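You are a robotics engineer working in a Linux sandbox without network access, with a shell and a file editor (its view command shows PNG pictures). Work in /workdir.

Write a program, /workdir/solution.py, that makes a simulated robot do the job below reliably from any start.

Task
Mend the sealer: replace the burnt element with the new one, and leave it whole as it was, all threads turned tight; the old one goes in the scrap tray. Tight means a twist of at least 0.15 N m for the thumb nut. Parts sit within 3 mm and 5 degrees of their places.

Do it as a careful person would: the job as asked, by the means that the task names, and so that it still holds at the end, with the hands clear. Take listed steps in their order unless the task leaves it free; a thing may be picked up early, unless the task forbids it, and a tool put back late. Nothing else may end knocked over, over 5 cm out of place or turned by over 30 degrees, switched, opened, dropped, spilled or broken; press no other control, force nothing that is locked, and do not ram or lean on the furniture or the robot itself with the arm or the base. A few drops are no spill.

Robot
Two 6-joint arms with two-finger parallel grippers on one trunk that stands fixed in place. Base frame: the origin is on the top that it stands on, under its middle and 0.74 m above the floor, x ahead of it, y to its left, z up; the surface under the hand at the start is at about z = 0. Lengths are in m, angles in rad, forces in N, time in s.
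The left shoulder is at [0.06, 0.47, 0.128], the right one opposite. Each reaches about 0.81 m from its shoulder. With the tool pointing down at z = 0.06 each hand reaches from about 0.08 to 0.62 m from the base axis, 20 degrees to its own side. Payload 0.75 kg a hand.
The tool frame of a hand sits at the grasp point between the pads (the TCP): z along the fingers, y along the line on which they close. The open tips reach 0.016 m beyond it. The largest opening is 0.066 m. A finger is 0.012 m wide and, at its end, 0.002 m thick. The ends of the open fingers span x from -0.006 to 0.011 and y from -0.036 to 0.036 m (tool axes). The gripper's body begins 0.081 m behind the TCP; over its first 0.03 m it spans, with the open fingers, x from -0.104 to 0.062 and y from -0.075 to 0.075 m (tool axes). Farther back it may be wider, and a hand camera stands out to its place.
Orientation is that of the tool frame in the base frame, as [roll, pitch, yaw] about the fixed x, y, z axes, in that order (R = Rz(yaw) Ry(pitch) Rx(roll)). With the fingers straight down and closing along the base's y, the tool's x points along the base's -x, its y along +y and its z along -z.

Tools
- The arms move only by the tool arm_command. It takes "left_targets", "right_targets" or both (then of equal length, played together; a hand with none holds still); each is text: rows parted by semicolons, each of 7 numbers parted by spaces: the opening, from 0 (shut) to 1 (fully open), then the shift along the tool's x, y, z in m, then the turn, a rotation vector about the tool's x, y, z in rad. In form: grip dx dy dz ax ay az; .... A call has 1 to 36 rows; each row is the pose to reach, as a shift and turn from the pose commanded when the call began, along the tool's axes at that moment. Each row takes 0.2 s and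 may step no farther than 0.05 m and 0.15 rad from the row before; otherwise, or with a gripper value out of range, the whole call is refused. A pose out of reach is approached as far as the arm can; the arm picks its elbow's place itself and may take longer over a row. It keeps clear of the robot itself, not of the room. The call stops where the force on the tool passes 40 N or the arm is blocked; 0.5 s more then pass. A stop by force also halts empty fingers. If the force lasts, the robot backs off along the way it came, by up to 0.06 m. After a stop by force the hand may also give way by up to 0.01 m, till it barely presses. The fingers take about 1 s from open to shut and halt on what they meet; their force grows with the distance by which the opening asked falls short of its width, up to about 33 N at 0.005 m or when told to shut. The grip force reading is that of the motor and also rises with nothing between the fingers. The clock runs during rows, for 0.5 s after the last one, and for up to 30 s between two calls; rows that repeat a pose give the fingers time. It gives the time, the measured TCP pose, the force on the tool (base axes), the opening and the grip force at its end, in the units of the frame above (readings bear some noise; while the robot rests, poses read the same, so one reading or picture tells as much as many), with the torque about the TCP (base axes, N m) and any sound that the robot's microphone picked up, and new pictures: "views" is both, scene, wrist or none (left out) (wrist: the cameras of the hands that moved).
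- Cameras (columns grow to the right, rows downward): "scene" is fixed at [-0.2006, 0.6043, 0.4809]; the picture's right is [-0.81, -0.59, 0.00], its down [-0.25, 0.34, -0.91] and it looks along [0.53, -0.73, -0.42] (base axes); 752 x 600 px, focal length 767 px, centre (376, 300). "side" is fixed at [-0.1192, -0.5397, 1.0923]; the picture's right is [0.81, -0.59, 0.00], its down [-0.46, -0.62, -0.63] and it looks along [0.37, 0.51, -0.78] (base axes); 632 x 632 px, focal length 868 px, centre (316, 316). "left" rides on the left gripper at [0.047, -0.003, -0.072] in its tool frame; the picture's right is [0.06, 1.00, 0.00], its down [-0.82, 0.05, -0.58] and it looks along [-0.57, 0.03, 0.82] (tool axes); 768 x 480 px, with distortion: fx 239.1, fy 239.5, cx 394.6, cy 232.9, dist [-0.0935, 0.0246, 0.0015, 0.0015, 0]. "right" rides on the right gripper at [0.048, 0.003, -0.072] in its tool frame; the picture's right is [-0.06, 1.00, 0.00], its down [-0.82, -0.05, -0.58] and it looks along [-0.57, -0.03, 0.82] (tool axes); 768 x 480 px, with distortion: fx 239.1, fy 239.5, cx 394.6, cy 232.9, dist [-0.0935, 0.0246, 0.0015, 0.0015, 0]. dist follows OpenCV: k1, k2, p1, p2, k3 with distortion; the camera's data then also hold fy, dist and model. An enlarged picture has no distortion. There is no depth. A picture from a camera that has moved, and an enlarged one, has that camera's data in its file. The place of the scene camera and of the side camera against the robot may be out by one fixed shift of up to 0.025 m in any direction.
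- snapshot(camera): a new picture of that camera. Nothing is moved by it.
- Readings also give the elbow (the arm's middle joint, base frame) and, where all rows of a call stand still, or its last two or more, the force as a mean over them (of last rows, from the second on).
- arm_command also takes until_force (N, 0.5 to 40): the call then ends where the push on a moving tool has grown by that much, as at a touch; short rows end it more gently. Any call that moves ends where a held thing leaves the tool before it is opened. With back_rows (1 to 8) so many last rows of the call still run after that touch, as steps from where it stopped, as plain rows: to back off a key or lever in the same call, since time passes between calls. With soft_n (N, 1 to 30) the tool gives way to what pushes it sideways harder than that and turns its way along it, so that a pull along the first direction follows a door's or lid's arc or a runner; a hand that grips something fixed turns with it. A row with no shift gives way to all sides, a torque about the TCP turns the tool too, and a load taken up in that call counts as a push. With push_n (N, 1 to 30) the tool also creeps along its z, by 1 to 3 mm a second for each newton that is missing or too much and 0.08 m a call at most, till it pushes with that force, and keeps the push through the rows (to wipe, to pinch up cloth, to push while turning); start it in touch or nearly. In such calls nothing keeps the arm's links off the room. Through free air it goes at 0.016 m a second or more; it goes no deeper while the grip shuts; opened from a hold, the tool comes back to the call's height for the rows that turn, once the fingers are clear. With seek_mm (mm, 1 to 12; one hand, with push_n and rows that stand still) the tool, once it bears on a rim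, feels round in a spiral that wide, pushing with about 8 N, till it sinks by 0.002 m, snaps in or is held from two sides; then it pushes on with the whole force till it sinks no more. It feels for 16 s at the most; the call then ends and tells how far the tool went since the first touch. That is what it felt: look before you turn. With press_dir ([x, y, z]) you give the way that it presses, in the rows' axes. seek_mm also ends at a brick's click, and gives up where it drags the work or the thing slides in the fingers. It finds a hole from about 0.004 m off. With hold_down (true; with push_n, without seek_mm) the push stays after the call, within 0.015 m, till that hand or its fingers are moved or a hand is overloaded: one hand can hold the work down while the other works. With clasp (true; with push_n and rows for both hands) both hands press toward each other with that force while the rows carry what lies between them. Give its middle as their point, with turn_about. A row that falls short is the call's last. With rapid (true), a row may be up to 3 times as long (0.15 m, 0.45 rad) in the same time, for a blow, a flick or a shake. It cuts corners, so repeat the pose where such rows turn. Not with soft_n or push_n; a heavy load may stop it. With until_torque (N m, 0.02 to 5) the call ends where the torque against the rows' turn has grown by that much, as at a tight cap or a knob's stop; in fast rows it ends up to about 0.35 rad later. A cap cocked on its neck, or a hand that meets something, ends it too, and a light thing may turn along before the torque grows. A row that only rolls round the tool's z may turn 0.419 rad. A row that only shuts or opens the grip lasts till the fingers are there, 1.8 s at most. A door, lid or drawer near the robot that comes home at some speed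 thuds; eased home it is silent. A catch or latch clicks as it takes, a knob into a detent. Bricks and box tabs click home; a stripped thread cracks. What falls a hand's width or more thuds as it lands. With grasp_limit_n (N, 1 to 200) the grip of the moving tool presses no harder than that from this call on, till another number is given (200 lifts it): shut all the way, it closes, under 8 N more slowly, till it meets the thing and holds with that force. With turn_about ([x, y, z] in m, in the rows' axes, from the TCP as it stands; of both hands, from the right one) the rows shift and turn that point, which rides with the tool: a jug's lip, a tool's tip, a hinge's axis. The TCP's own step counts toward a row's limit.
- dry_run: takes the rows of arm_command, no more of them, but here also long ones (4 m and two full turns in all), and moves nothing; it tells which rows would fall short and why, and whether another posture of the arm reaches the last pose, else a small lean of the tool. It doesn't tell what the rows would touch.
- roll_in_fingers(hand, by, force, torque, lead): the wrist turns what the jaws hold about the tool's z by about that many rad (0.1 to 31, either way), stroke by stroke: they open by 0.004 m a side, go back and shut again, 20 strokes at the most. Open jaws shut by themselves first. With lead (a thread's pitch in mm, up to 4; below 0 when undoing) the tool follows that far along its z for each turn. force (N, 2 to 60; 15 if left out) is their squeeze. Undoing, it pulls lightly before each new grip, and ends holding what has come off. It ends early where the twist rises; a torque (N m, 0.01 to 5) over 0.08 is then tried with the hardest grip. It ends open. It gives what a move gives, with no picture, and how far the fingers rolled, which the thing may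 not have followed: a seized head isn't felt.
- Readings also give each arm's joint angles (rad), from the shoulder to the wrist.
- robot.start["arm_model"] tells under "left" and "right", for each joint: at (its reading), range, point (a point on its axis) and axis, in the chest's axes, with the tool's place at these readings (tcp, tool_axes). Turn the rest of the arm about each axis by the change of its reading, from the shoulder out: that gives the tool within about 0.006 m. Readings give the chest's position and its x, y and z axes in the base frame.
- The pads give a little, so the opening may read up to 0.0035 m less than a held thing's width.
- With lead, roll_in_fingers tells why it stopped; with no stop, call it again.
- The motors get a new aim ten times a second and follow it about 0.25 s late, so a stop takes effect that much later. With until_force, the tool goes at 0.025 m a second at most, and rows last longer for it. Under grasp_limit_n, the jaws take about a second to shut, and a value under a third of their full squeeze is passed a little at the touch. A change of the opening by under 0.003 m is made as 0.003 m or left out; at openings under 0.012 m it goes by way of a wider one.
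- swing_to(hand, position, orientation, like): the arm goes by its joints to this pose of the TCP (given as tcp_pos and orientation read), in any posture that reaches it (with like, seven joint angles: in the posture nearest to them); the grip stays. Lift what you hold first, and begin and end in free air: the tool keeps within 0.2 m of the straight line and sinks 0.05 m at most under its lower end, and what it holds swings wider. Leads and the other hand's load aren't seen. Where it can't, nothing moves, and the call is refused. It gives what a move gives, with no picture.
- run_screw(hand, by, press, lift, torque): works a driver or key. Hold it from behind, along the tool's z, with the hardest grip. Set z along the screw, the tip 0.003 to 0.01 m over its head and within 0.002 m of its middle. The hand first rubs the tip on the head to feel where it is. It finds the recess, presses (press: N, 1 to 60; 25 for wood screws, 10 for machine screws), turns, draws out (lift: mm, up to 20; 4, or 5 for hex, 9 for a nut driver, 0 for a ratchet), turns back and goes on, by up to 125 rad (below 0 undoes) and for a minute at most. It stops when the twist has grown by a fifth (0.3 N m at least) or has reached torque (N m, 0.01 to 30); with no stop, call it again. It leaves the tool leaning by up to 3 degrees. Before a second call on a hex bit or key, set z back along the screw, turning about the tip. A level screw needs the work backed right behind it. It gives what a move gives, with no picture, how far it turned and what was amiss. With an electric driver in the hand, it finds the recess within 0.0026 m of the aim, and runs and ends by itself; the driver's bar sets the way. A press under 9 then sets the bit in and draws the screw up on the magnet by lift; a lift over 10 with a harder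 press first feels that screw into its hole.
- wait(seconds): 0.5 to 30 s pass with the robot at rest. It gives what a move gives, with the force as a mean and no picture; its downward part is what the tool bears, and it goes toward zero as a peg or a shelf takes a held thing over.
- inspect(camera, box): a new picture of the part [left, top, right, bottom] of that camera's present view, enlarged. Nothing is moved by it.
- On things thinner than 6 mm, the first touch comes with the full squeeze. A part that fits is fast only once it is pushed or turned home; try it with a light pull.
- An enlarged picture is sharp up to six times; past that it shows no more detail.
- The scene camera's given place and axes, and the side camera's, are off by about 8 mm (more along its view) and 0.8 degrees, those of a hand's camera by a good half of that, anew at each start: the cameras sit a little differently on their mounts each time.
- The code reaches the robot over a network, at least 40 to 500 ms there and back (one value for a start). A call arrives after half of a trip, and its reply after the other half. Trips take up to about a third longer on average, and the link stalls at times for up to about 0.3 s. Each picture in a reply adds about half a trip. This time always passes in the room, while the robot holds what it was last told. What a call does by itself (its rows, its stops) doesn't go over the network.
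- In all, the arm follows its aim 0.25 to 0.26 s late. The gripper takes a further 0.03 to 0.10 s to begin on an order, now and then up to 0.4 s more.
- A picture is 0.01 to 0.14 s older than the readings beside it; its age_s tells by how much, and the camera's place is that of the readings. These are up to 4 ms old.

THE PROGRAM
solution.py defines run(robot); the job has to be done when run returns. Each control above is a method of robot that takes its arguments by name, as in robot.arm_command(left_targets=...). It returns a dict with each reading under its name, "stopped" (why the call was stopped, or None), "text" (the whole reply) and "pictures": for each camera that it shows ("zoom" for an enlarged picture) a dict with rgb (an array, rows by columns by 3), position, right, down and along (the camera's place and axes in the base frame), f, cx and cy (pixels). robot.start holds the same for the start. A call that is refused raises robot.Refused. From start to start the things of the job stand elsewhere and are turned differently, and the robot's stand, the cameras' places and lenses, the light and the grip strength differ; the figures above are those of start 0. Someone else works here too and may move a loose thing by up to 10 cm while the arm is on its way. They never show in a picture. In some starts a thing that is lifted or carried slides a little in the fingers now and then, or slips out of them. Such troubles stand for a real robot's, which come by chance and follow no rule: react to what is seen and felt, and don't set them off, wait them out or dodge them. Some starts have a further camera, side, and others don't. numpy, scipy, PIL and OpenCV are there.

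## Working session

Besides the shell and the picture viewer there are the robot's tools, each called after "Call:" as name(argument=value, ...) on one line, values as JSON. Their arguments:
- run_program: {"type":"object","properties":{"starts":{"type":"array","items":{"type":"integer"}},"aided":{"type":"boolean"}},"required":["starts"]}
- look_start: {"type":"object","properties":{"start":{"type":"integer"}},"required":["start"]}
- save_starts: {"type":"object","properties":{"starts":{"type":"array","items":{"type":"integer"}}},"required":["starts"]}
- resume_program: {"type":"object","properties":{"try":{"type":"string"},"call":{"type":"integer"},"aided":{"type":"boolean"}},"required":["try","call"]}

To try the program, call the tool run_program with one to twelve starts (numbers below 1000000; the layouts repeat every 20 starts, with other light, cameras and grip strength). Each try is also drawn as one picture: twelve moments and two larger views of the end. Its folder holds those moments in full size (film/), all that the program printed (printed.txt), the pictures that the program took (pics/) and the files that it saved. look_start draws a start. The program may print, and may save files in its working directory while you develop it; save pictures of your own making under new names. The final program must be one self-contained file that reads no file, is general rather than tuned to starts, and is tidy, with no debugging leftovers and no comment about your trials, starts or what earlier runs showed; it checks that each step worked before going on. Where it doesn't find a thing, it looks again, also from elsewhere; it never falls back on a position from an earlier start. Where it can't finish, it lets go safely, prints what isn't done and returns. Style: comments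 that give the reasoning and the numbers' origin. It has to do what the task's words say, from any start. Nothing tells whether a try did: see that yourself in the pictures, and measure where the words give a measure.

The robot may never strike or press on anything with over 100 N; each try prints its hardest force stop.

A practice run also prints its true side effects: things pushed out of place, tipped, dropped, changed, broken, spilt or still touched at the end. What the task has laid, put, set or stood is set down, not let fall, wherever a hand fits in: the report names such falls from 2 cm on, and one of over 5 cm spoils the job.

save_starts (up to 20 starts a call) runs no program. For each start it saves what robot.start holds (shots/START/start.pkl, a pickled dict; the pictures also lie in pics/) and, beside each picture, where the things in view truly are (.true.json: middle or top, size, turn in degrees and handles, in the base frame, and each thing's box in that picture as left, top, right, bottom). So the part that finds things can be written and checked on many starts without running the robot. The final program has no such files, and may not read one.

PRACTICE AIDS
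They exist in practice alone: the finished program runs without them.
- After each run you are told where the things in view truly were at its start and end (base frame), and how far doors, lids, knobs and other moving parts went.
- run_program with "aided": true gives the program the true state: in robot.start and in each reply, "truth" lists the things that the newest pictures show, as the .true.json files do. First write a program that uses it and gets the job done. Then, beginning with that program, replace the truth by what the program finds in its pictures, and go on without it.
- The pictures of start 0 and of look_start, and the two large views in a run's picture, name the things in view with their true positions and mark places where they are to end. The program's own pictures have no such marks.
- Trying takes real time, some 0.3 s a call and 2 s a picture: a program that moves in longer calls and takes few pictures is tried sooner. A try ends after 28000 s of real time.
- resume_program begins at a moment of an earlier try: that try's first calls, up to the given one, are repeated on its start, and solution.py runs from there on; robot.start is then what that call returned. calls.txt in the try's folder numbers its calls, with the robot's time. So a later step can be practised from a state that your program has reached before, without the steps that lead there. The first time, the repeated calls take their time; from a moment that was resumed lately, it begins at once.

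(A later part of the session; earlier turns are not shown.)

View /workdir/my/m.png

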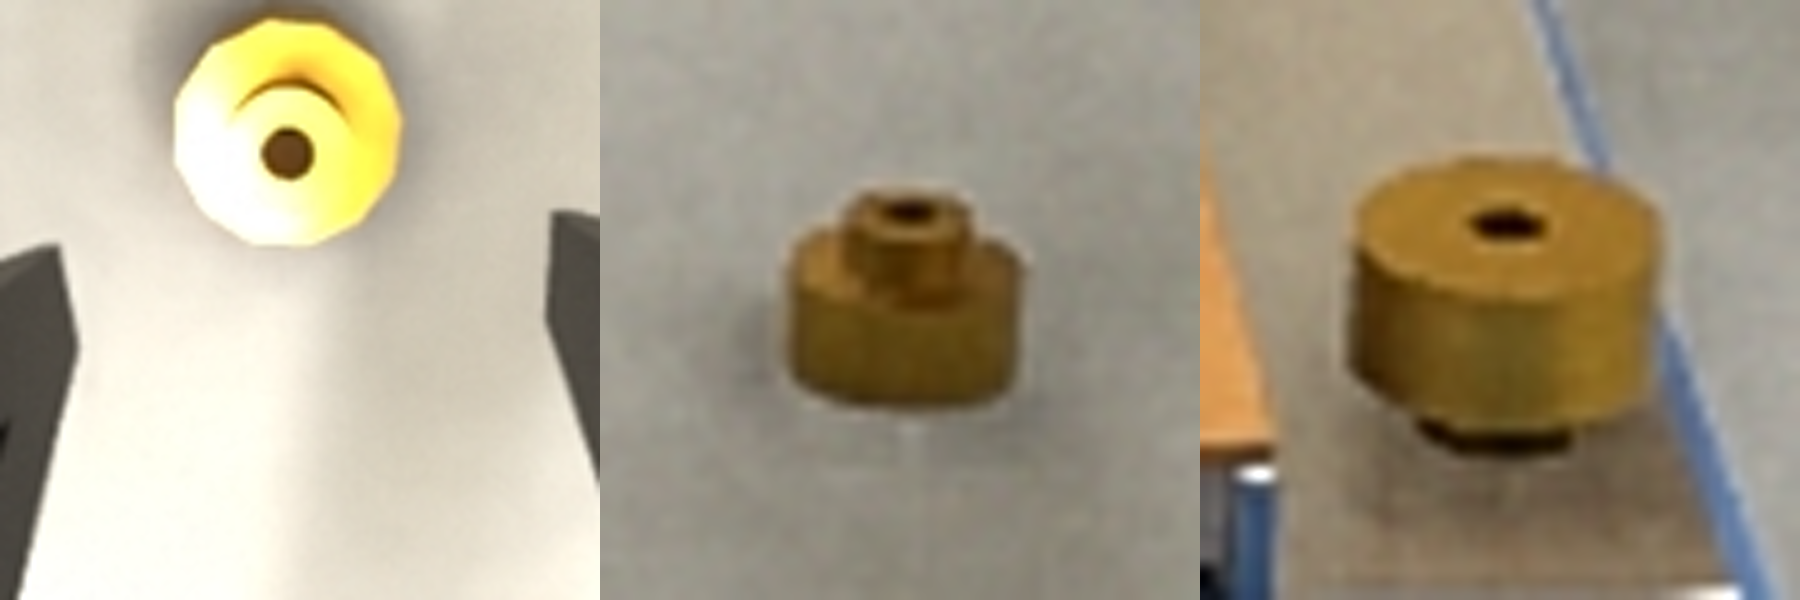

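```bash
cd /workdir && ls && wc -l src/*.py x6.py build.sh && cat x6.py && cat build.sh
```

```text
base.py
build.sh
ed.py
kin.py
lab.py
last.py
last.sh
lib0.py
mod0.py
mont.py
my
notes.txt
pics
plot.py
runs
shots
show.sh
solution.py
src
src_017
src_old
start0
t1.py
t10.py
t11.py
t12.py
t13.py
t14.py
t15.py
t16.py
t17.py
t18.py
t19.py
t2.py
t20.py
t21.py
t3.py
t4.py
t5.py
t6.py
t7.py
t8.py
t9.py
vis.py
x0.py
x1.py
x2.py
x3.py
x4.py
x5.py
x6.py
x7.py
x8.py
  115 src/a_geom.py
  279 src/b_vision.py
  132 src/c_shapes.py
  362 src/d_hand.py
   97 src/dev.py
  622 src/e_job.py
   22 x6.py
    2 build.sh
 1631 total

FROM=None
def run(robot):
    k=0
    if FROM: robot,(job,k)=load(FROM,robot)
    else: robot=Counted(robot); job=Job(robot)
    steps=job.steps()
    try:
        for i in range(k,len(steps)):
            what,step=steps[i]; note('=====',what,'pic',len(LOG))
            for attempt in range(5):
                try:
                    if attempt: job.recover()
                    step(); break
                except (Setback,robot.Refused) as e:
                    print('SETBACK',what,':',e,'call',robot.n); note('SETBACK',e,'call',robot.n)
                    keep('scene',robot.snapshot(camera='scene')['pictures']['scene'],{})
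            else:
                job.give_up(); print('NOT DONE',what); return
            save(str(i+1),robot,[job,i+1])
        print('DONE')
    finally: dump()
#!/bin/sh
cat src/a_geom.py src/dev.py src/b_vision.py src/c_shapes.py src/d_hand.py src/e_job.py "$@" > solution.py
```

```bash
cd /workdir && cat src/e_job.py
```

```text
# ---------------------------------------------------------------------------------------------
# The things
# ---------------------------------------------------------------------------------------------

class Part:
    """A thing that lies somewhere in the sealer's frame, or rides in a hand."""

    symmetry, swing, blur = np.pi, 90 * DEG, 2.5 * MM  # the last two say how it is searched for
    end, lean = 1, 0.0

    def __init__(self, name, shape, boxes, placed, levels=(), seen=True):
        """`levels` are the heights that its top may have when it lies loose."""
        self.name, self.shape, self.boxes, self.levels = name, shape, boxes, levels
        self.hand, self.held, self.lying = None, None, placed
        self.level = placed[2, 3]  # the height of its top, which what it lies on fixes
        self.seen, self.seated = seen, False

    @property
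    def pose(self):
        return self.lying if self.hand is None else self.hand.tool @ self.held

    @pose.setter
    def pose(self, placed):
        if self.hand is None:
            self.lying = placed
        else:
            self.held = inv(self.hand.tool) @ placed

    @property
    def place(self):
        return self.pose[:3, 3]

    def expected(self):
        return self.pose if self.hand else levelled(self.pose, self.level)

    def hold(self):
        """The tool's pose on the part. The fingers close across it, off its middle and toward one `end`,
        so that the camera looks down the hole there."""
        return downward([0, -self.end * self.offset, TIP - self.bite], self.end * 90 * DEG)

    def grasp(self, hand):
        """The tool's pose for taking it. A leaning tool rolls the part square to its pads as they shut."""
        middle = pose(self.boxes[0][0, 2] / 2 * Z)
        return self.pose @ middle @ pose(axes=rot(-self.lean * Y)) @ inv(middle) @ self.hold()

    def gripped(self):
        return self.hand is not None and self.hand.opening == 0 and abs(self.hand.gap - self.width) < 4 * MM

    def taken_by(self, hand):
        self.hand, self.held, self.seated = hand, inv(self.hold()), False

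    def left_at(self, level, seated=False):
        self.lying, self.hand, self.level, self.lean, self.seated = self.pose, None, level, 0.0, seated

    def tool_for(self, placed):
        """The tool's pose that brings the held part to a pose."""
        return placed @ inv(self.held)

    def guesses(self, placed):
        """Where a fit should begin. Long edges say nothing of a slide along them, or a rocking in the fingers."""
        pivot = pose(-self.end * self.offset * Y)
        rocked = [pivot @ pose(axes=rot(angle * DEG * X)) @ inv(pivot) for angle in (-3.5, 3.5) if self.hand]
        return [placed @ change for change in [pose(slide * MM * Y) for slide in (0, -4, 4, -9, 9)] + rocked]

    def error(self):
        """How far its holes are from their places at the worst, sideways and upward."""
        apart = apply(self.pose, self.holes) - apply(self.seat, self.holes)
        return np.linalg.norm(apart[:, :2], axis=1).max(), apart[:, 2].max()


# Of each kind of part: `bite` is how far the fingertips reach below its top. It meets its pins or studs at `entry`
# above its seat, and then goes down by `drop`. `tolerance` is for its shift and turn on the way there, and is less
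# than half of the play. `loose` is how far it may sit from its usual place in the fingers.

class Tray(Part):
    blur, offset = 5 * MM, 0.0


class Element(Part):
    width, opening, bite, offset = 14 * MM, 30 * MM, 6 * MM, 40 * MM
    seat, holes = flat([0, 0, 73 * MM]), ELEMENT_HOLES
    entry = drop = PIN_TOP - 64 * MM
    aside = flat([24 * MM, 0, 67 * MM])
    loose = spread_of([0.7 * MM, 5 * MM, 3 * MM], np.array([4, 0.7, 0.8]) * DEG)
    tolerance = [0.7 * MM, 0.7 * MM, 2 * MM, 1.2 * DEG, 2 * DEG, 0.45 * DEG]


class Cover(Part):
    symmetry, swing = 2 * np.pi, 60 * DEG
    width, opening, bite, offset = 25 * MM, 40 * MM, 9 * MM, 20 * MM
    seat, holes = flat([0, 0, 77 * MM]), COVER_HOLES
    entry = drop = STUD_TOP - 58 * MM
    aside = flat([-0.11, 0, 19 * MM])
    loose = spread_of([0.7 * MM, 5 * MM, 3 * MM], np.array([4, 2, 0.8]) * DEG)
    tolerance = [0.8 * MM, 0.8 * MM, 2 * MM, 1.2 * DEG, 1.5 * DEG, 0.6 * DEG]


class Nut(Part):
    symmetry, swing = np.pi / 6, 0.0
    width, bite = 25 * MM, 8 * MM
    holes = np.zeros((1, 3))
    entry, drop = STUD_TOP - 61 * MM, 4.5 * MM  # the thread begins 4.5 mm below the stud's tip
    loose = spread_of([3 * MM, 0.7 * MM, 2 * MM], np.array([1.5, 1.5, 8]) * DEG)
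    tolerance = [0.55 * MM, 0.55 * MM, 2 * MM, 1.5 * DEG, 1.5 * DEG, 20 * DEG]

    def __init__(self, name, stud, aside):
        self.seat, self.aside = flat(stud + 79 * MM * Z), flat([*aside, 18 * MM])
        super().__init__(name, nut_edges, [NUT * [0.95, 0.95, 1]], self.seat, np.array([18, 77, 95]) * MM)

    @property
    def opening(self):
        """On its stud, a finger opened any wider would not pass between it and the cover's channel."""
        return 31 * MM if np.linalg.norm(self.place - self.seat[:3, 3]) < 15 * MM else 42 * MM

    def expected(self):
        if self.seated:
            return flat([*self.seat[:2, 3], self.place[2]], yaw_of(self.pose))
        return super().expected()

    def hold(self):
        """On two of its flats."""
        return downward([0, 0, TIP - self.bite], self.symmetry / 2)

    def grasp(self, hand):
        yaw = hand.facing + wrapped(yaw_of(self.pose) + self.symmetry / 2, self.symmetry)
        return downward(self.place + (TIP - self.bite) * Z, yaw)

    def tool_for(self, placed):
        turn = self.hand.facing + np.pi - yaw_of(placed @ inv(self.held))
        return placed @ flat([0, 0, 0], turn) @ inv(self.held)

    def guesses(self, placed):
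        return [placed @ flat([0, 0, 0], turn * DEG) for turn in (0, 10, -10)]


# ---------------------------------------------------------------------------------------------
# The job
# ---------------------------------------------------------------------------------------------

# How far a part may be from where it was last seen: lying on a known level, and as a nut on its thread.
LYING = spread_of([5 * MM, 5 * MM, 0.7 * MM], np.array([0.3, 0.3, 5]) * DEG)
ON_THREAD = spread_of([0.2 * MM, 0.2 * MM, 2 * MM], np.array([0.5, 0.5, 12]) * DEG)
ROUGHLY = [1.2 * MM, 1.2 * MM, 2.2 * MM, 2 * DEG, 2 * DEG, 2 * DEG]  # tolerance of a grasp
TRAVEL = 135 * MM  # height of the grasp point at which fingers and load clear the nuts by 2 cm
STROKE = 2.75      # the wrist rolls from -3.05 to 3.05 rad; the rest is kept for finding the nut's flats
TIGHT = 0.25       # N m: the 0.15 asked for, and three times the scatter of the reading


class Job:
    def __init__(self, robot):
        self.robot = robot
        self.left, self.right, self.working = Hand(robot, 'left'), Hand(robot, 'right'), None
        self.sealer = Part('sealer', sealer_edges, [BODY], np.eye(4))
        self.hinge = [Part('posts', None, [POSTS], np.eye(4)), Part('lever', None, [LEVER], LEVER_OPEN)]
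        self.cover = Cover('cover', cover_edges, [CHANNEL, FLANGE], Cover.seat, np.array([19, 77]) * MM)
        self.nuts = [Nut('thumb nut at the hinge', STUDS[0], (-0.118, -0.14)),
                     Nut('thumb nut at the front', STUDS[1], (-0.168, -0.14))]
        self.burnt = Element('burnt element', burnt_element_edges, [ELEMENT], Element.seat, np.array([13, 70]) * MM)
        # Until they have been seen, these two poses only say on which side of the sealer the search begins.
        self.fresh = Element('new element', new_element_edges, [ELEMENT], flat([0.13, 0, 0]), np.array([25, 9, 70]) * MM, False)
        self.tray = Tray('scrap tray', tray_edges, TRAY_WALLS, flat([0, 0.24, 0], 90 * DEG), [25 * MM], False)
        self.loose = [self.cover, self.burnt, self.fresh, self.tray, *self.nuts]
        for part in (self.cover, self.burnt, *self.nuts):
            part.seated = True

    # -- seeing --

    def hidden(self, points, eye, itself=None):
        """Which points other things hide from the eye."""
        hidden = np.zeros(len(points), bool)
        for part in [self.sealer] + self.hinge + self.loose:
            if part is not itself and part.seen:
                to_part = inv(part.pose)
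                for low, high in part.boxes:
                    hidden |= behind(apply(to_part, points), apply(to_part, eye), low - MM * (X + Y), high + MM * (X + Y))
        return hidden

    def in_sight(self, part, placed):
        """The part's shape, at about this pose, less the edges that are hidden."""
        def shape(eye):
            edges = part.shape(eye)
            return edges.keep(~self.hidden(apply(placed, edges.points), apply(placed, eye), part))
        return shape

    def landmarks(self, eye):
        """What a hand steers by: the sealer, and the cover while that sits on it."""
        edges = self.in_sight(self.sealer, np.eye(4))(eye)
        if self.cover.seated:
            placed = self.cover.pose
            edges.include(self.in_sight(self.cover, placed)(apply(inv(placed), eye)), placed)
        return edges

    def look(self, hand, shape=None):
        """Take a picture and steer by the sealer in it. The view is `steady` if the sealer was found there."""
        def fit_sealer():
            spread = hand.doubt_about(np.eye(4))
            reach = np.clip(3 * np.sqrt(np.trace(spread[:3, :3])) * 239 / view.camera[2, 3], 6, 30)
            return Fit([view], shape or self.landmarks, np.eye(4), spread, reach)

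        view = hand.view()
        fit, doubt = fit_sealer(), hand.doubt.copy()
        if fit.share < 0.85 and fit.visible > 50:
            hand.jolted(8 * MM)  # perhaps the sealer has been moved
            other = fit_sealer()
            if other.share > 0.85 and other.count > 1.15 * fit.count:
                note('  SEALER MOVED %.2f %d' % (fit.share, fit.count))  # DEV
                fit = other
            else:
                hand.doubt = doubt
        view.steady = fit.share > 0.6 and fit.count > 25
        old = hand.place  # DEV
        shown('look', view, hand, fit)  # DEV
        if view.steady:
            hand.learn(view, fit)
        note('look', len(LOG) - 1, hand.side[0], '%.2f %d' % (fit.share, fit.count), 'moved', mm(hand.place - old), tl(hand.tool), 'gap %.1f' % (hand.gap * 1e3), sealer_truth(self.robot))  # DEV
        return view

    def fit_part(self, hand, part, view, places, reach=8):
        """The best fit of a part from any of the poses."""
        fits = []
        for placed in places:
            if part.hand is hand:
                expected, spread = hand.tool @ inv(part.hold()), part.loose
            else:
                expected, spread = placed, hand.doubt_about(placed) + (ON_THREAD if part.seated and isinstance(part, Nut) else LYING)
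            fits += [Fit([view], self.in_sight(part, placed), expected, spread, reach, guess) for guess in part.guesses(placed)]
        return max(fits, key=lambda fit: fit.count * fit.share)

    def candidates(self, part, view, around, radius, swing):
        eye = view.camera[:3, 3]
        return search(view, part.shape(apply(inv(around), eye)), around, radius, swing, part.blur,
                      lambda points: self.hidden(points, eye, part))

    def measure(self, hand, part, view):
        """See exactly where a part is that is about where it should be."""
        placed = part.expected()
        fit = self.fit_part(hand, part, view, [placed])
        if fit.share < 0.8:
            if part.hand:
                other = self.fit_part(hand, part, view, [placed], 20)
            else:
                other = self.fit_part(hand, part, view, self.candidates(part, view, placed, 25 * MM, part.swing / 6))
            fit = max(fit, other, key=lambda fit: fit.count * fit.share)
        good = fit.share > 0.62 and fit.count > 25
        shown(part.name, view, None, fit)  # DEV
        old = part.pose  # DEV
        if good:
            part.pose = fit.pose if part.hand else hand.learn(view, fit)
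        note('  measure' if good else '  MISS', part.name, '%.2f %d' % (fit.share, fit.count), ps(part.pose if good else fit.pose), 'moved', mm(fit.pose[:3, 3] - old[:3, 3]), 'held ' + ps(part.hold() @ part.held) if part.hand else '', truth_of(self.robot, part))  # DEV
        return good

    def check(self, hand, *parts):
        """Look, and see that the parts are about where they were. A held part that the lamp's glare hides
        is taken to sit as before, as long as the fingers stand at its width."""
        view = self.look(hand)
        for part in parts:
            if not (view.steady if part is self.sealer else self.measure(hand, part, view) or part.gripped()):
                part.seen = part.seated or part is self.sealer
                raise Setback(f'the {part.name} is not where it was')

    def find_sealer(self, views, expected, radius):
        """The sealer's level pose in the frame of the views' cameras, or None."""
        top = Edges()
        top.rectangle(*BODY, 0, blue)
        fits = [Fit([view], self.landmarks, raised(placed, -50 * MM), spread_of([0.02, 0.02, 0.01], [0.015, 0.015, 0.1]), 16)
                for view in views
                for placed in search(view, top, raised(expected, 50 * MM), radius, 40 * DEG, 7 * MM)]
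        best = max(fits, key=lambda fit: fit.count * fit.share)
        note('sealer', '%.2f %d' % (best.share, best.count), ps(best.pose))  # DEV
        return levelled(best.pose, 0) if best.share > 0.65 and best.count > 90 else None

    def vantages(self, hand):
        """Places to look from that keep clear of the sealer's lever, each with the spot that it sees best."""
        y = -0.04 if hand is self.right else 0.1
        places = [((-0.01, y), downward([-0.02, y, 0.185])),
                  ((-0.13, y), downward([-0.125, y, 0.175])),
                  ((-0.15, y - 0.06), downward([-0.16, y - 0.06, 0.15], hand.facing)),
                  ((0.14, y), downward([0.03, y, 0.15], 0, 30 * DEG)),
                  ((0.15, y - 0.06), downward([0.08, y + 0.04, 0.15], -60 * DEG)),
                  ((0.15, y + 0.12), downward([0.04, y + 0.04, 0.15], 45 * DEG, 20 * DEG))]
        if hand is self.left:
            places += [((0, 0.22), downward([0.02, 0.22, 0.18], -90 * DEG)),
                       ((0, 0.33), downward([0.02, 0.33, 0.18], -90 * DEG))]
        return [(np.array(spot), hand.within_reach(goal)) for spot, goal in places]

    def survey(self, hand):
        """Bring a hand over the sealer and find out where it is."""
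        for _, goal in self.vantages(hand)[:4]:
            self.travel(hand, goal, FULL_GAP if hand.opening > 0 else None)
            hand.anchor()
            found = self.find_sealer([hand.view()], np.eye(4), 0.14)
            if found is not None:
                hand.rebase(found)
                if self.look(hand).steady:
                    return
        raise Setback('the sealer cannot be seen')

    def find(self, hand, part):
< truncated lines 300-311 >
...ose, part.seen = hand.learn(view, fit), True
                    return
        raise Setback(f'the {part.name} cannot be found')

    # -- handling --

    def travel(self, hand, goal, opening=None):
        """Up, across and down to a pose."""
        height = max(TRAVEL, min(hand.place[2], goal[2, 3]))
        way = [raised(t, height - t[2, 3]) for t in (hand.tool, goal) if t[2, 3] < height - 5 * MM] + [goal]
        hand.move(*[hand.within_reach(t) for t in way], opening=opening)

    def park(self, hand):
        self.travel(hand, downward([-0.14, -0.16, 0.19], 90 * DEG) if hand is self.right else downward([-0.1, 0.32, 0.22]))

    def use(self, hand):
        """One hand works at a time, and the other waits out of its way."""
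        if hand is not self.working:
            self.park(self.working)
            self.working = hand
            self.survey(hand)
        return hand

    def room(self, hand, tool, gap):
        """How far the arm keeps from the sealer's long edges at a pose; little or less if it can hardly reach it."""
        q = hand.joints_for(tool)
        if q is None:
            return -1
        edges = [apply(part.pose, np.linspace([x, low[1], z], [x, high[1], z], 40))
                 for part in [self.sealer] + self.hinge for low, high in part.boxes
                 for x in (low[0], high[0]) for z in (low[2], high[2])]
        play = min(q[ELBOW] - 0.35, hand.chain.range[ROLL, 1] - abs(q[ROLL]) - 0.05)  # 0.2 rad of it count as 16 mm
        return min([0.08 * play] + [distance(solid, np.concatenate(edges)) for solid in hand.solids(q, gap)])

    def choose_grasp(self, element, hands):
        """Stretched over the sealer, the right elbow comes down by the lever. The other end of the element, or a lean
        of the tool toward the robot, keeps it clear. Of the grasps with room enough, the plainest is taken."""
        def merit(option):
            hand, element.end, element.lean = option
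            room = min(self.room(hand, raised(element.grasp(hand), height), element.opening) for height in (0, 45 * MM))
            awkward = abs(element.lean) / (5 * DEG) + (element.end * hand.facing < 0) + (hand is not self.working)
            return min(room, 15 * MM) - awkward * MM

        hand, element.end, element.lean = max(itertools.product(hands, (1, -1), np.arange(-5, 21, 5) * DEG), key=merit)
        note('grasp', hand.side, element.end, dg(element.lean), mm(merit((hand, element.end, element.lean))))  # DEV
        return hand

    def let_go(self, hand, part, level):
        hand.grip(part.opening)
        part.left_at(level, part.seated)
        hand.jolted()
        hand.sink(-part.bite - 8 * MM, 4 * MM)

    def close_on(self, hand, part):
        """Bring the open fingers round a part, looking at it all the way, and shut them."""
        self.travel(hand, raised(part.grasp(hand), 45 * MM), part.opening)
        self.check(hand, part)
        hover = part.bite + 9 * MM
        hand.move(hand.tool_at(hand.over(part.grasp(hand), hover)), step=10 * MM)
        self.check(hand, part)
        hand.settle(hand.over(part.grasp(hand), hover), ROUGHLY)
        hand.sink(hand.place[2] - part.grasp(hand)[2, 3], 3 * MM)
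        self.check(hand, part)
        hand.settle(hand.must_reach(part.grasp(hand)), ROUGHLY)
        note('  grasp off by', ps(inv(part.grasp(hand)) @ hand.tool))  # DEV
        hand.grip(0)
        hand.jolted()
        note('  gap', mm(hand.gap))  # DEV
        if abs(hand.gap - part.width) > 4 * MM:
            raise Setback(f'the fingers missed the {part.name}')

    def lift(self, hand, part, height):
        part.taken_by(hand)
        hand.sink(-height)
        hand.move(raised(hand.tool, 15 * MM), step=8 * MM)
        self.check(hand, part)

    def take(self, part, *hands):
        """Have a part in one of the hands, wherever it is now."""
        if part.hand is None:
            if not part.seen:
                self.find(self.use(hands[0]), part)
            hand = self.use(self.choose_grasp(part, hands) if isinstance(part, Element) else hands[0])
            self.close_on(hand, part)
            self.lift(hand, part, part.entry + 3 * MM if part.seated else 5 * MM)
        return part.hand

    def set_down(self, hand, part, spot, *beside):
        """Lay a held part at a spot. If it goes in the tray, the spot is given in the tray's frame."""
        def goal():
            return levelled(beside[0].pose @ spot, spot[2, 3]) if beside else spot

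        self.travel(hand, raised(part.tool_for(goal()), TRAVEL - 25 * MM))
        self.check(hand, part, *beside)
        hand.move(raised(part.tool_for(goal()), 30 * MM))
        self.check(hand, part)
        hand.move(hand.tool_at(hand.over(part.tool_for(goal()), 9 * MM)), step=7 * MM)
        hand.sink(part.place[2] - spot[2, 3] + 2 * MM)
        note('  set down', ps(inv(goal()) @ part.pose), hand.force)  # DEV
        self.let_go(hand, part, spot[2, 3])
        hand.move(raised(hand.tool, 70 * MM))
        self.check(hand, *beside, part)

    def sight(self, hand, part):
        """Until a nut clamps it, the cover shifts by a millimetre in its holes. To serve as a landmark, it is
        measured afresh against the sealer's front end, and against the nut there once that is on."""
        hand.jolted(3 * MM)
        if part is self.nuts[1]:
            view = self.look(hand, self.in_sight(self.sealer, np.eye(4)))
            if view.steady:
                self.measure(hand, part, view)
                self.measure(hand, self.cover, view)
        self.check(hand, self.sealer, part)

    def mount(self, hand, part):
        """Lower a held part over its pins or studs. If it fails twice, the aim is tried a little to each side."""
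        for nudge in (0 * X, 0 * X, Y, -Y, X, -X):
            entry = pose(nudge * MM) @ raised(part.seat, part.entry)
            self.travel(hand, raised(part.tool_for(entry), 42 * MM))
            self.sight(hand, part)
            hand.move(hand.tool_at(hand.over(part.tool_for(entry), 8 * MM)), step=8 * MM)
            for _ in range(6):
                self.check(hand, self.sealer, part)
                before = hand.q
                hand.settle(hand.over(part.tool_for(entry), 6 * MM), part.tolerance, part.held[:3, 3])
                if hand.q is before:
                    break
            gap = part.place[2] - entry[2, 3]
            note('  aim', ps(inv(entry) @ hand.tool_at(hand.sunk(hand.q, gap)) @ part.held), 'hover', mm(gap))  # DEV
            hand.sink(gap + part.drop + 2 * MM, 1.5 * MM)
            hand.jolted()
            self.check(hand, part)
            left = part.error()[1] - (part.entry - part.drop)
            note('  mounted' if left < 0.55 * part.drop else '  NOT MOUNTED', mm(left), hand.force)  # DEV
            if left < min(0.55 * part.drop, 4 * MM):
                return
            hand.sink(-part.drop - 4 * MM)
        raise Setback(f'the {part.name} does not go on')

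    def put_on(self, part, *hands):
        """Put the element or the cover in its place, and see that it sits there once it is let go."""
        if not part.seated:
            hand = self.take(part, *hands)
            self.mount(hand, part)
            self.let_go(hand, part, part.seat[2, 3])
        self.check(self.working, part)
        sideways, upward = part.error()
        note('  seated', mm([sideways, upward]))  # DEV
        part.seated = sideways < 3 * MM and upward < 2.5 * MM
        if not part.seated:
            raise Setback(f'the {part.name} does not sit in its place')

    # -- turning nuts --

    def regrip(self, hand, nut, angle):
        """Open, roll the wrist back to about a joint angle, see where the nut has got to, and take it by its flats."""
        hand.grip(nut.opening)
        hand.roll(angle)
        hand.jolted()
        if not self.measure(hand, nut, hand.view(nut.place, 140)):
            hand.roll(angle / 2)  # the lamp's glare may be off the nut from another side
            self.check(hand, nut)
        wanted = hand.must_reach(nut.grasp(hand))
        wanted[ROLL] = angle + wrapped(wanted[ROLL] - angle, nut.symmetry)
        hand.roll(wanted[ROLL])
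        hand.settle(wanted, ROUGHLY)
        hand.grip(0)
        note('  nut in tool', mm(apply(inv(hand.tool), nut.place)), 'gap', mm(hand.gap))  # DEV
        if abs(hand.gap - nut.width) > 4 * MM:
            raise Setback(f'the fingers missed the {nut.name}')

    def unscrew(self, hand, nut):
        """Two strokes raise the nut by 1.75 mm, until it runs off its thread about 6 mm above its seat.
        When they have raised it by less than half of that, a last half turn can lift it."""
        heights = []
        while len(heights) < 3 or heights[-1] - heights[-3] > 0.8 * MM or heights[-1] < 4.5 * MM:
            if len(heights) >= 13:
                raise Setback(f'the {nut.name} does not come off')
            hand.roll(-STROKE)
            self.regrip(hand, nut, STROKE)
            heights.append(nut.error()[1])
        note('heights', mm(heights))  # DEV
        hand.roll(0)
        hand.roll(-1.5, -1, -10 * MM, 0.14)
        nut.taken_by(hand)
        self.check(hand, nut)
        if nut.error()[1] < nut.entry - 1.5 * MM:
            hand.roll(hand.q[ROLL])
            nut.left_at(nut.place[2], seated=True)
            raise Setback(f'the {nut.name} is still on its thread')
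        self.lift(hand, nut, 3 * MM)

    def screw_down(self, hand, nut):
        """Whole strokes, and short steps over the last 2 mm: the twist rises by 0.1 N m in 0.1 rad once the nut is
        home, and at about 0.55 N m the pads ride over its corners."""
        idle = np.median(hand.idle_twists)
        for _ in range(14):
            if nut.error()[1] > 2 * MM:
                hand.roll(STROKE, 1, 1 * MM)
                note('  stroke twist %.2f idle %.2f' % (hand.twist, idle))  # DEV
            else:
                twists = []  # DEV
                while hand.q[ROLL] < STROKE:
                    hand.roll(hand.q[ROLL] + (0.1 if hand.twist - idle > 0.07 else 0.25), 0.5)
                    twists.append(hand.twist)  # DEV
                    if hand.twist - idle > TIGHT:
                        note('twists', np.round(twists, 2))  # DEV
                        self.let_go(hand, nut, nut.place[2])
                        return self.sight(hand, nut)
            self.regrip(hand, nut, -STROKE)
        raise Setback(f'the {nut.name} does not get tight')

    # -- the steps: each can be begun again from wherever a setback has left things --

    def find_the_sealer(self):
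        pictures = self.robot.start['pictures']
        for _ in range(3):
            found = self.find_sealer([View(picture) for picture in pictures.values()], flat([0.3, 0, 0]), 0.2)
            if found is not None:
                for hand in (self.left, self.right):
                    hand.rebase(found)
                self.working = self.left
                return
            for hand in (self.left, self.right):
                hand.move(downward([0.16, hand.place[1], max(hand.place[2], 0.2) + 0.02]))
            pictures = {camera: self.robot.snapshot(camera=camera)['pictures'][camera] for camera in pictures}
        raise Setback('the sealer cannot be seen')

    def get_ready(self):
        """The black fingers show best against the bare table."""
        for hand, y in ((self.left, 0.25), (self.right, -0.05)):
            hand.anchor()
            for x, yaw in ((-0.14, 0), (-0.17, 0), (-0.14, hand.facing)):
                self.travel(hand, downward([x, y, 0.2], yaw), FULL_GAP)
                if hand.find_fingers():
                    break
            else:
                raise Setback(f'the {hand.side} camera does not show its fingertips')
        self.check(self.use(self.right), self.sealer, self.cover)

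    def take_nut_off(self, nut):
        hand = self.use(self.right)
        if nut.seated:
            self.close_on(hand, nut)
            self.unscrew(hand, nut)
        self.set_down(self.take(nut, hand), nut, nut.aside)

    def take_cover_off(self):
        self.set_down(self.take(self.cover, self.right), self.cover, self.cover.aside)

    def scrap_element(self):
        if not self.tray.seen:
            self.find(self.use(self.left), self.tray)
        hand = self.take(self.burnt, self.left)
        self.set_down(hand, self.burnt, flat([0, 0, TRAY_FLOOR - ELEMENT[0, 2]]), self.tray)
        inside = apply(inv(self.tray.pose) @ self.burnt.pose, corners_of(ELEMENT))
        if (abs(inside[:, :2]) > TRAY[1, :2]).any():
            raise Setback('the burnt element is not in the tray')

    def put_nut_on(self, nut):
        hand = self.use(self.right)
        if nut.seated:
            self.close_on(hand, nut)
        else:
            self.mount(self.take(nut, hand), nut)
            nut.left_at(nut.place[2], seated=True)
        self.screw_down(hand, nut)

    def steps(self):
        return [('find the sealer', self.find_the_sealer),
                ('get the hands ready', self.get_ready),
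                *[(f'take off the {nut.name}', partial(self.take_nut_off, nut)) for nut in self.nuts],
                ('take off the cover', self.take_cover_off),
                ('put the burnt element in the scrap tray', self.scrap_element),
                ('put in the new element', partial(self.put_on, self.fresh, self.right, self.left)),
                ('put the cover back', partial(self.put_on, self.cover, self.right)),
                *[(f'screw the {nut.name} back on', partial(self.put_nut_on, nut)) for nut in self.nuts[::-1]],
                ('take the hands clear', lambda: self.park(self.working))]

    # -- when something has gone wrong --

    def load(self):
        """The part that the working hand still holds. One that has slipped out has to be looked for."""
        for part in self.loose:
            if part.hand is not None:
                if part.gripped():
                    return part
                part.left_at(part.levels[0])
                part.seen = False
        return None

    def recover(self):
        """Come clear of whatever the hand is at, and find the sealer again."""
        hand = self.working
        if hand is not None:
            hand.take(self.robot.wait(seconds=1))
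            if self.load() is None and hand.opening == 0:
                hand.grip(min(hand.gap + 7 * MM, 31 * MM))
            if hand.place[2] < TRAVEL:
                hand.sink(-15 * MM)
            self.survey(hand)

    def give_up(self):
        """Lay down what is held, and take the hand clear."""
        if self.working is not None:
            for step in (self.recover,
                         lambda: self.load() and self.set_down(self.working, self.load(), self.load().aside),
                         lambda: self.park(self.working)):
                try:
                    step()
                except (Setback, self.robot.Refused) as trouble:
                    print(f'While stopping: {trouble}.')
```

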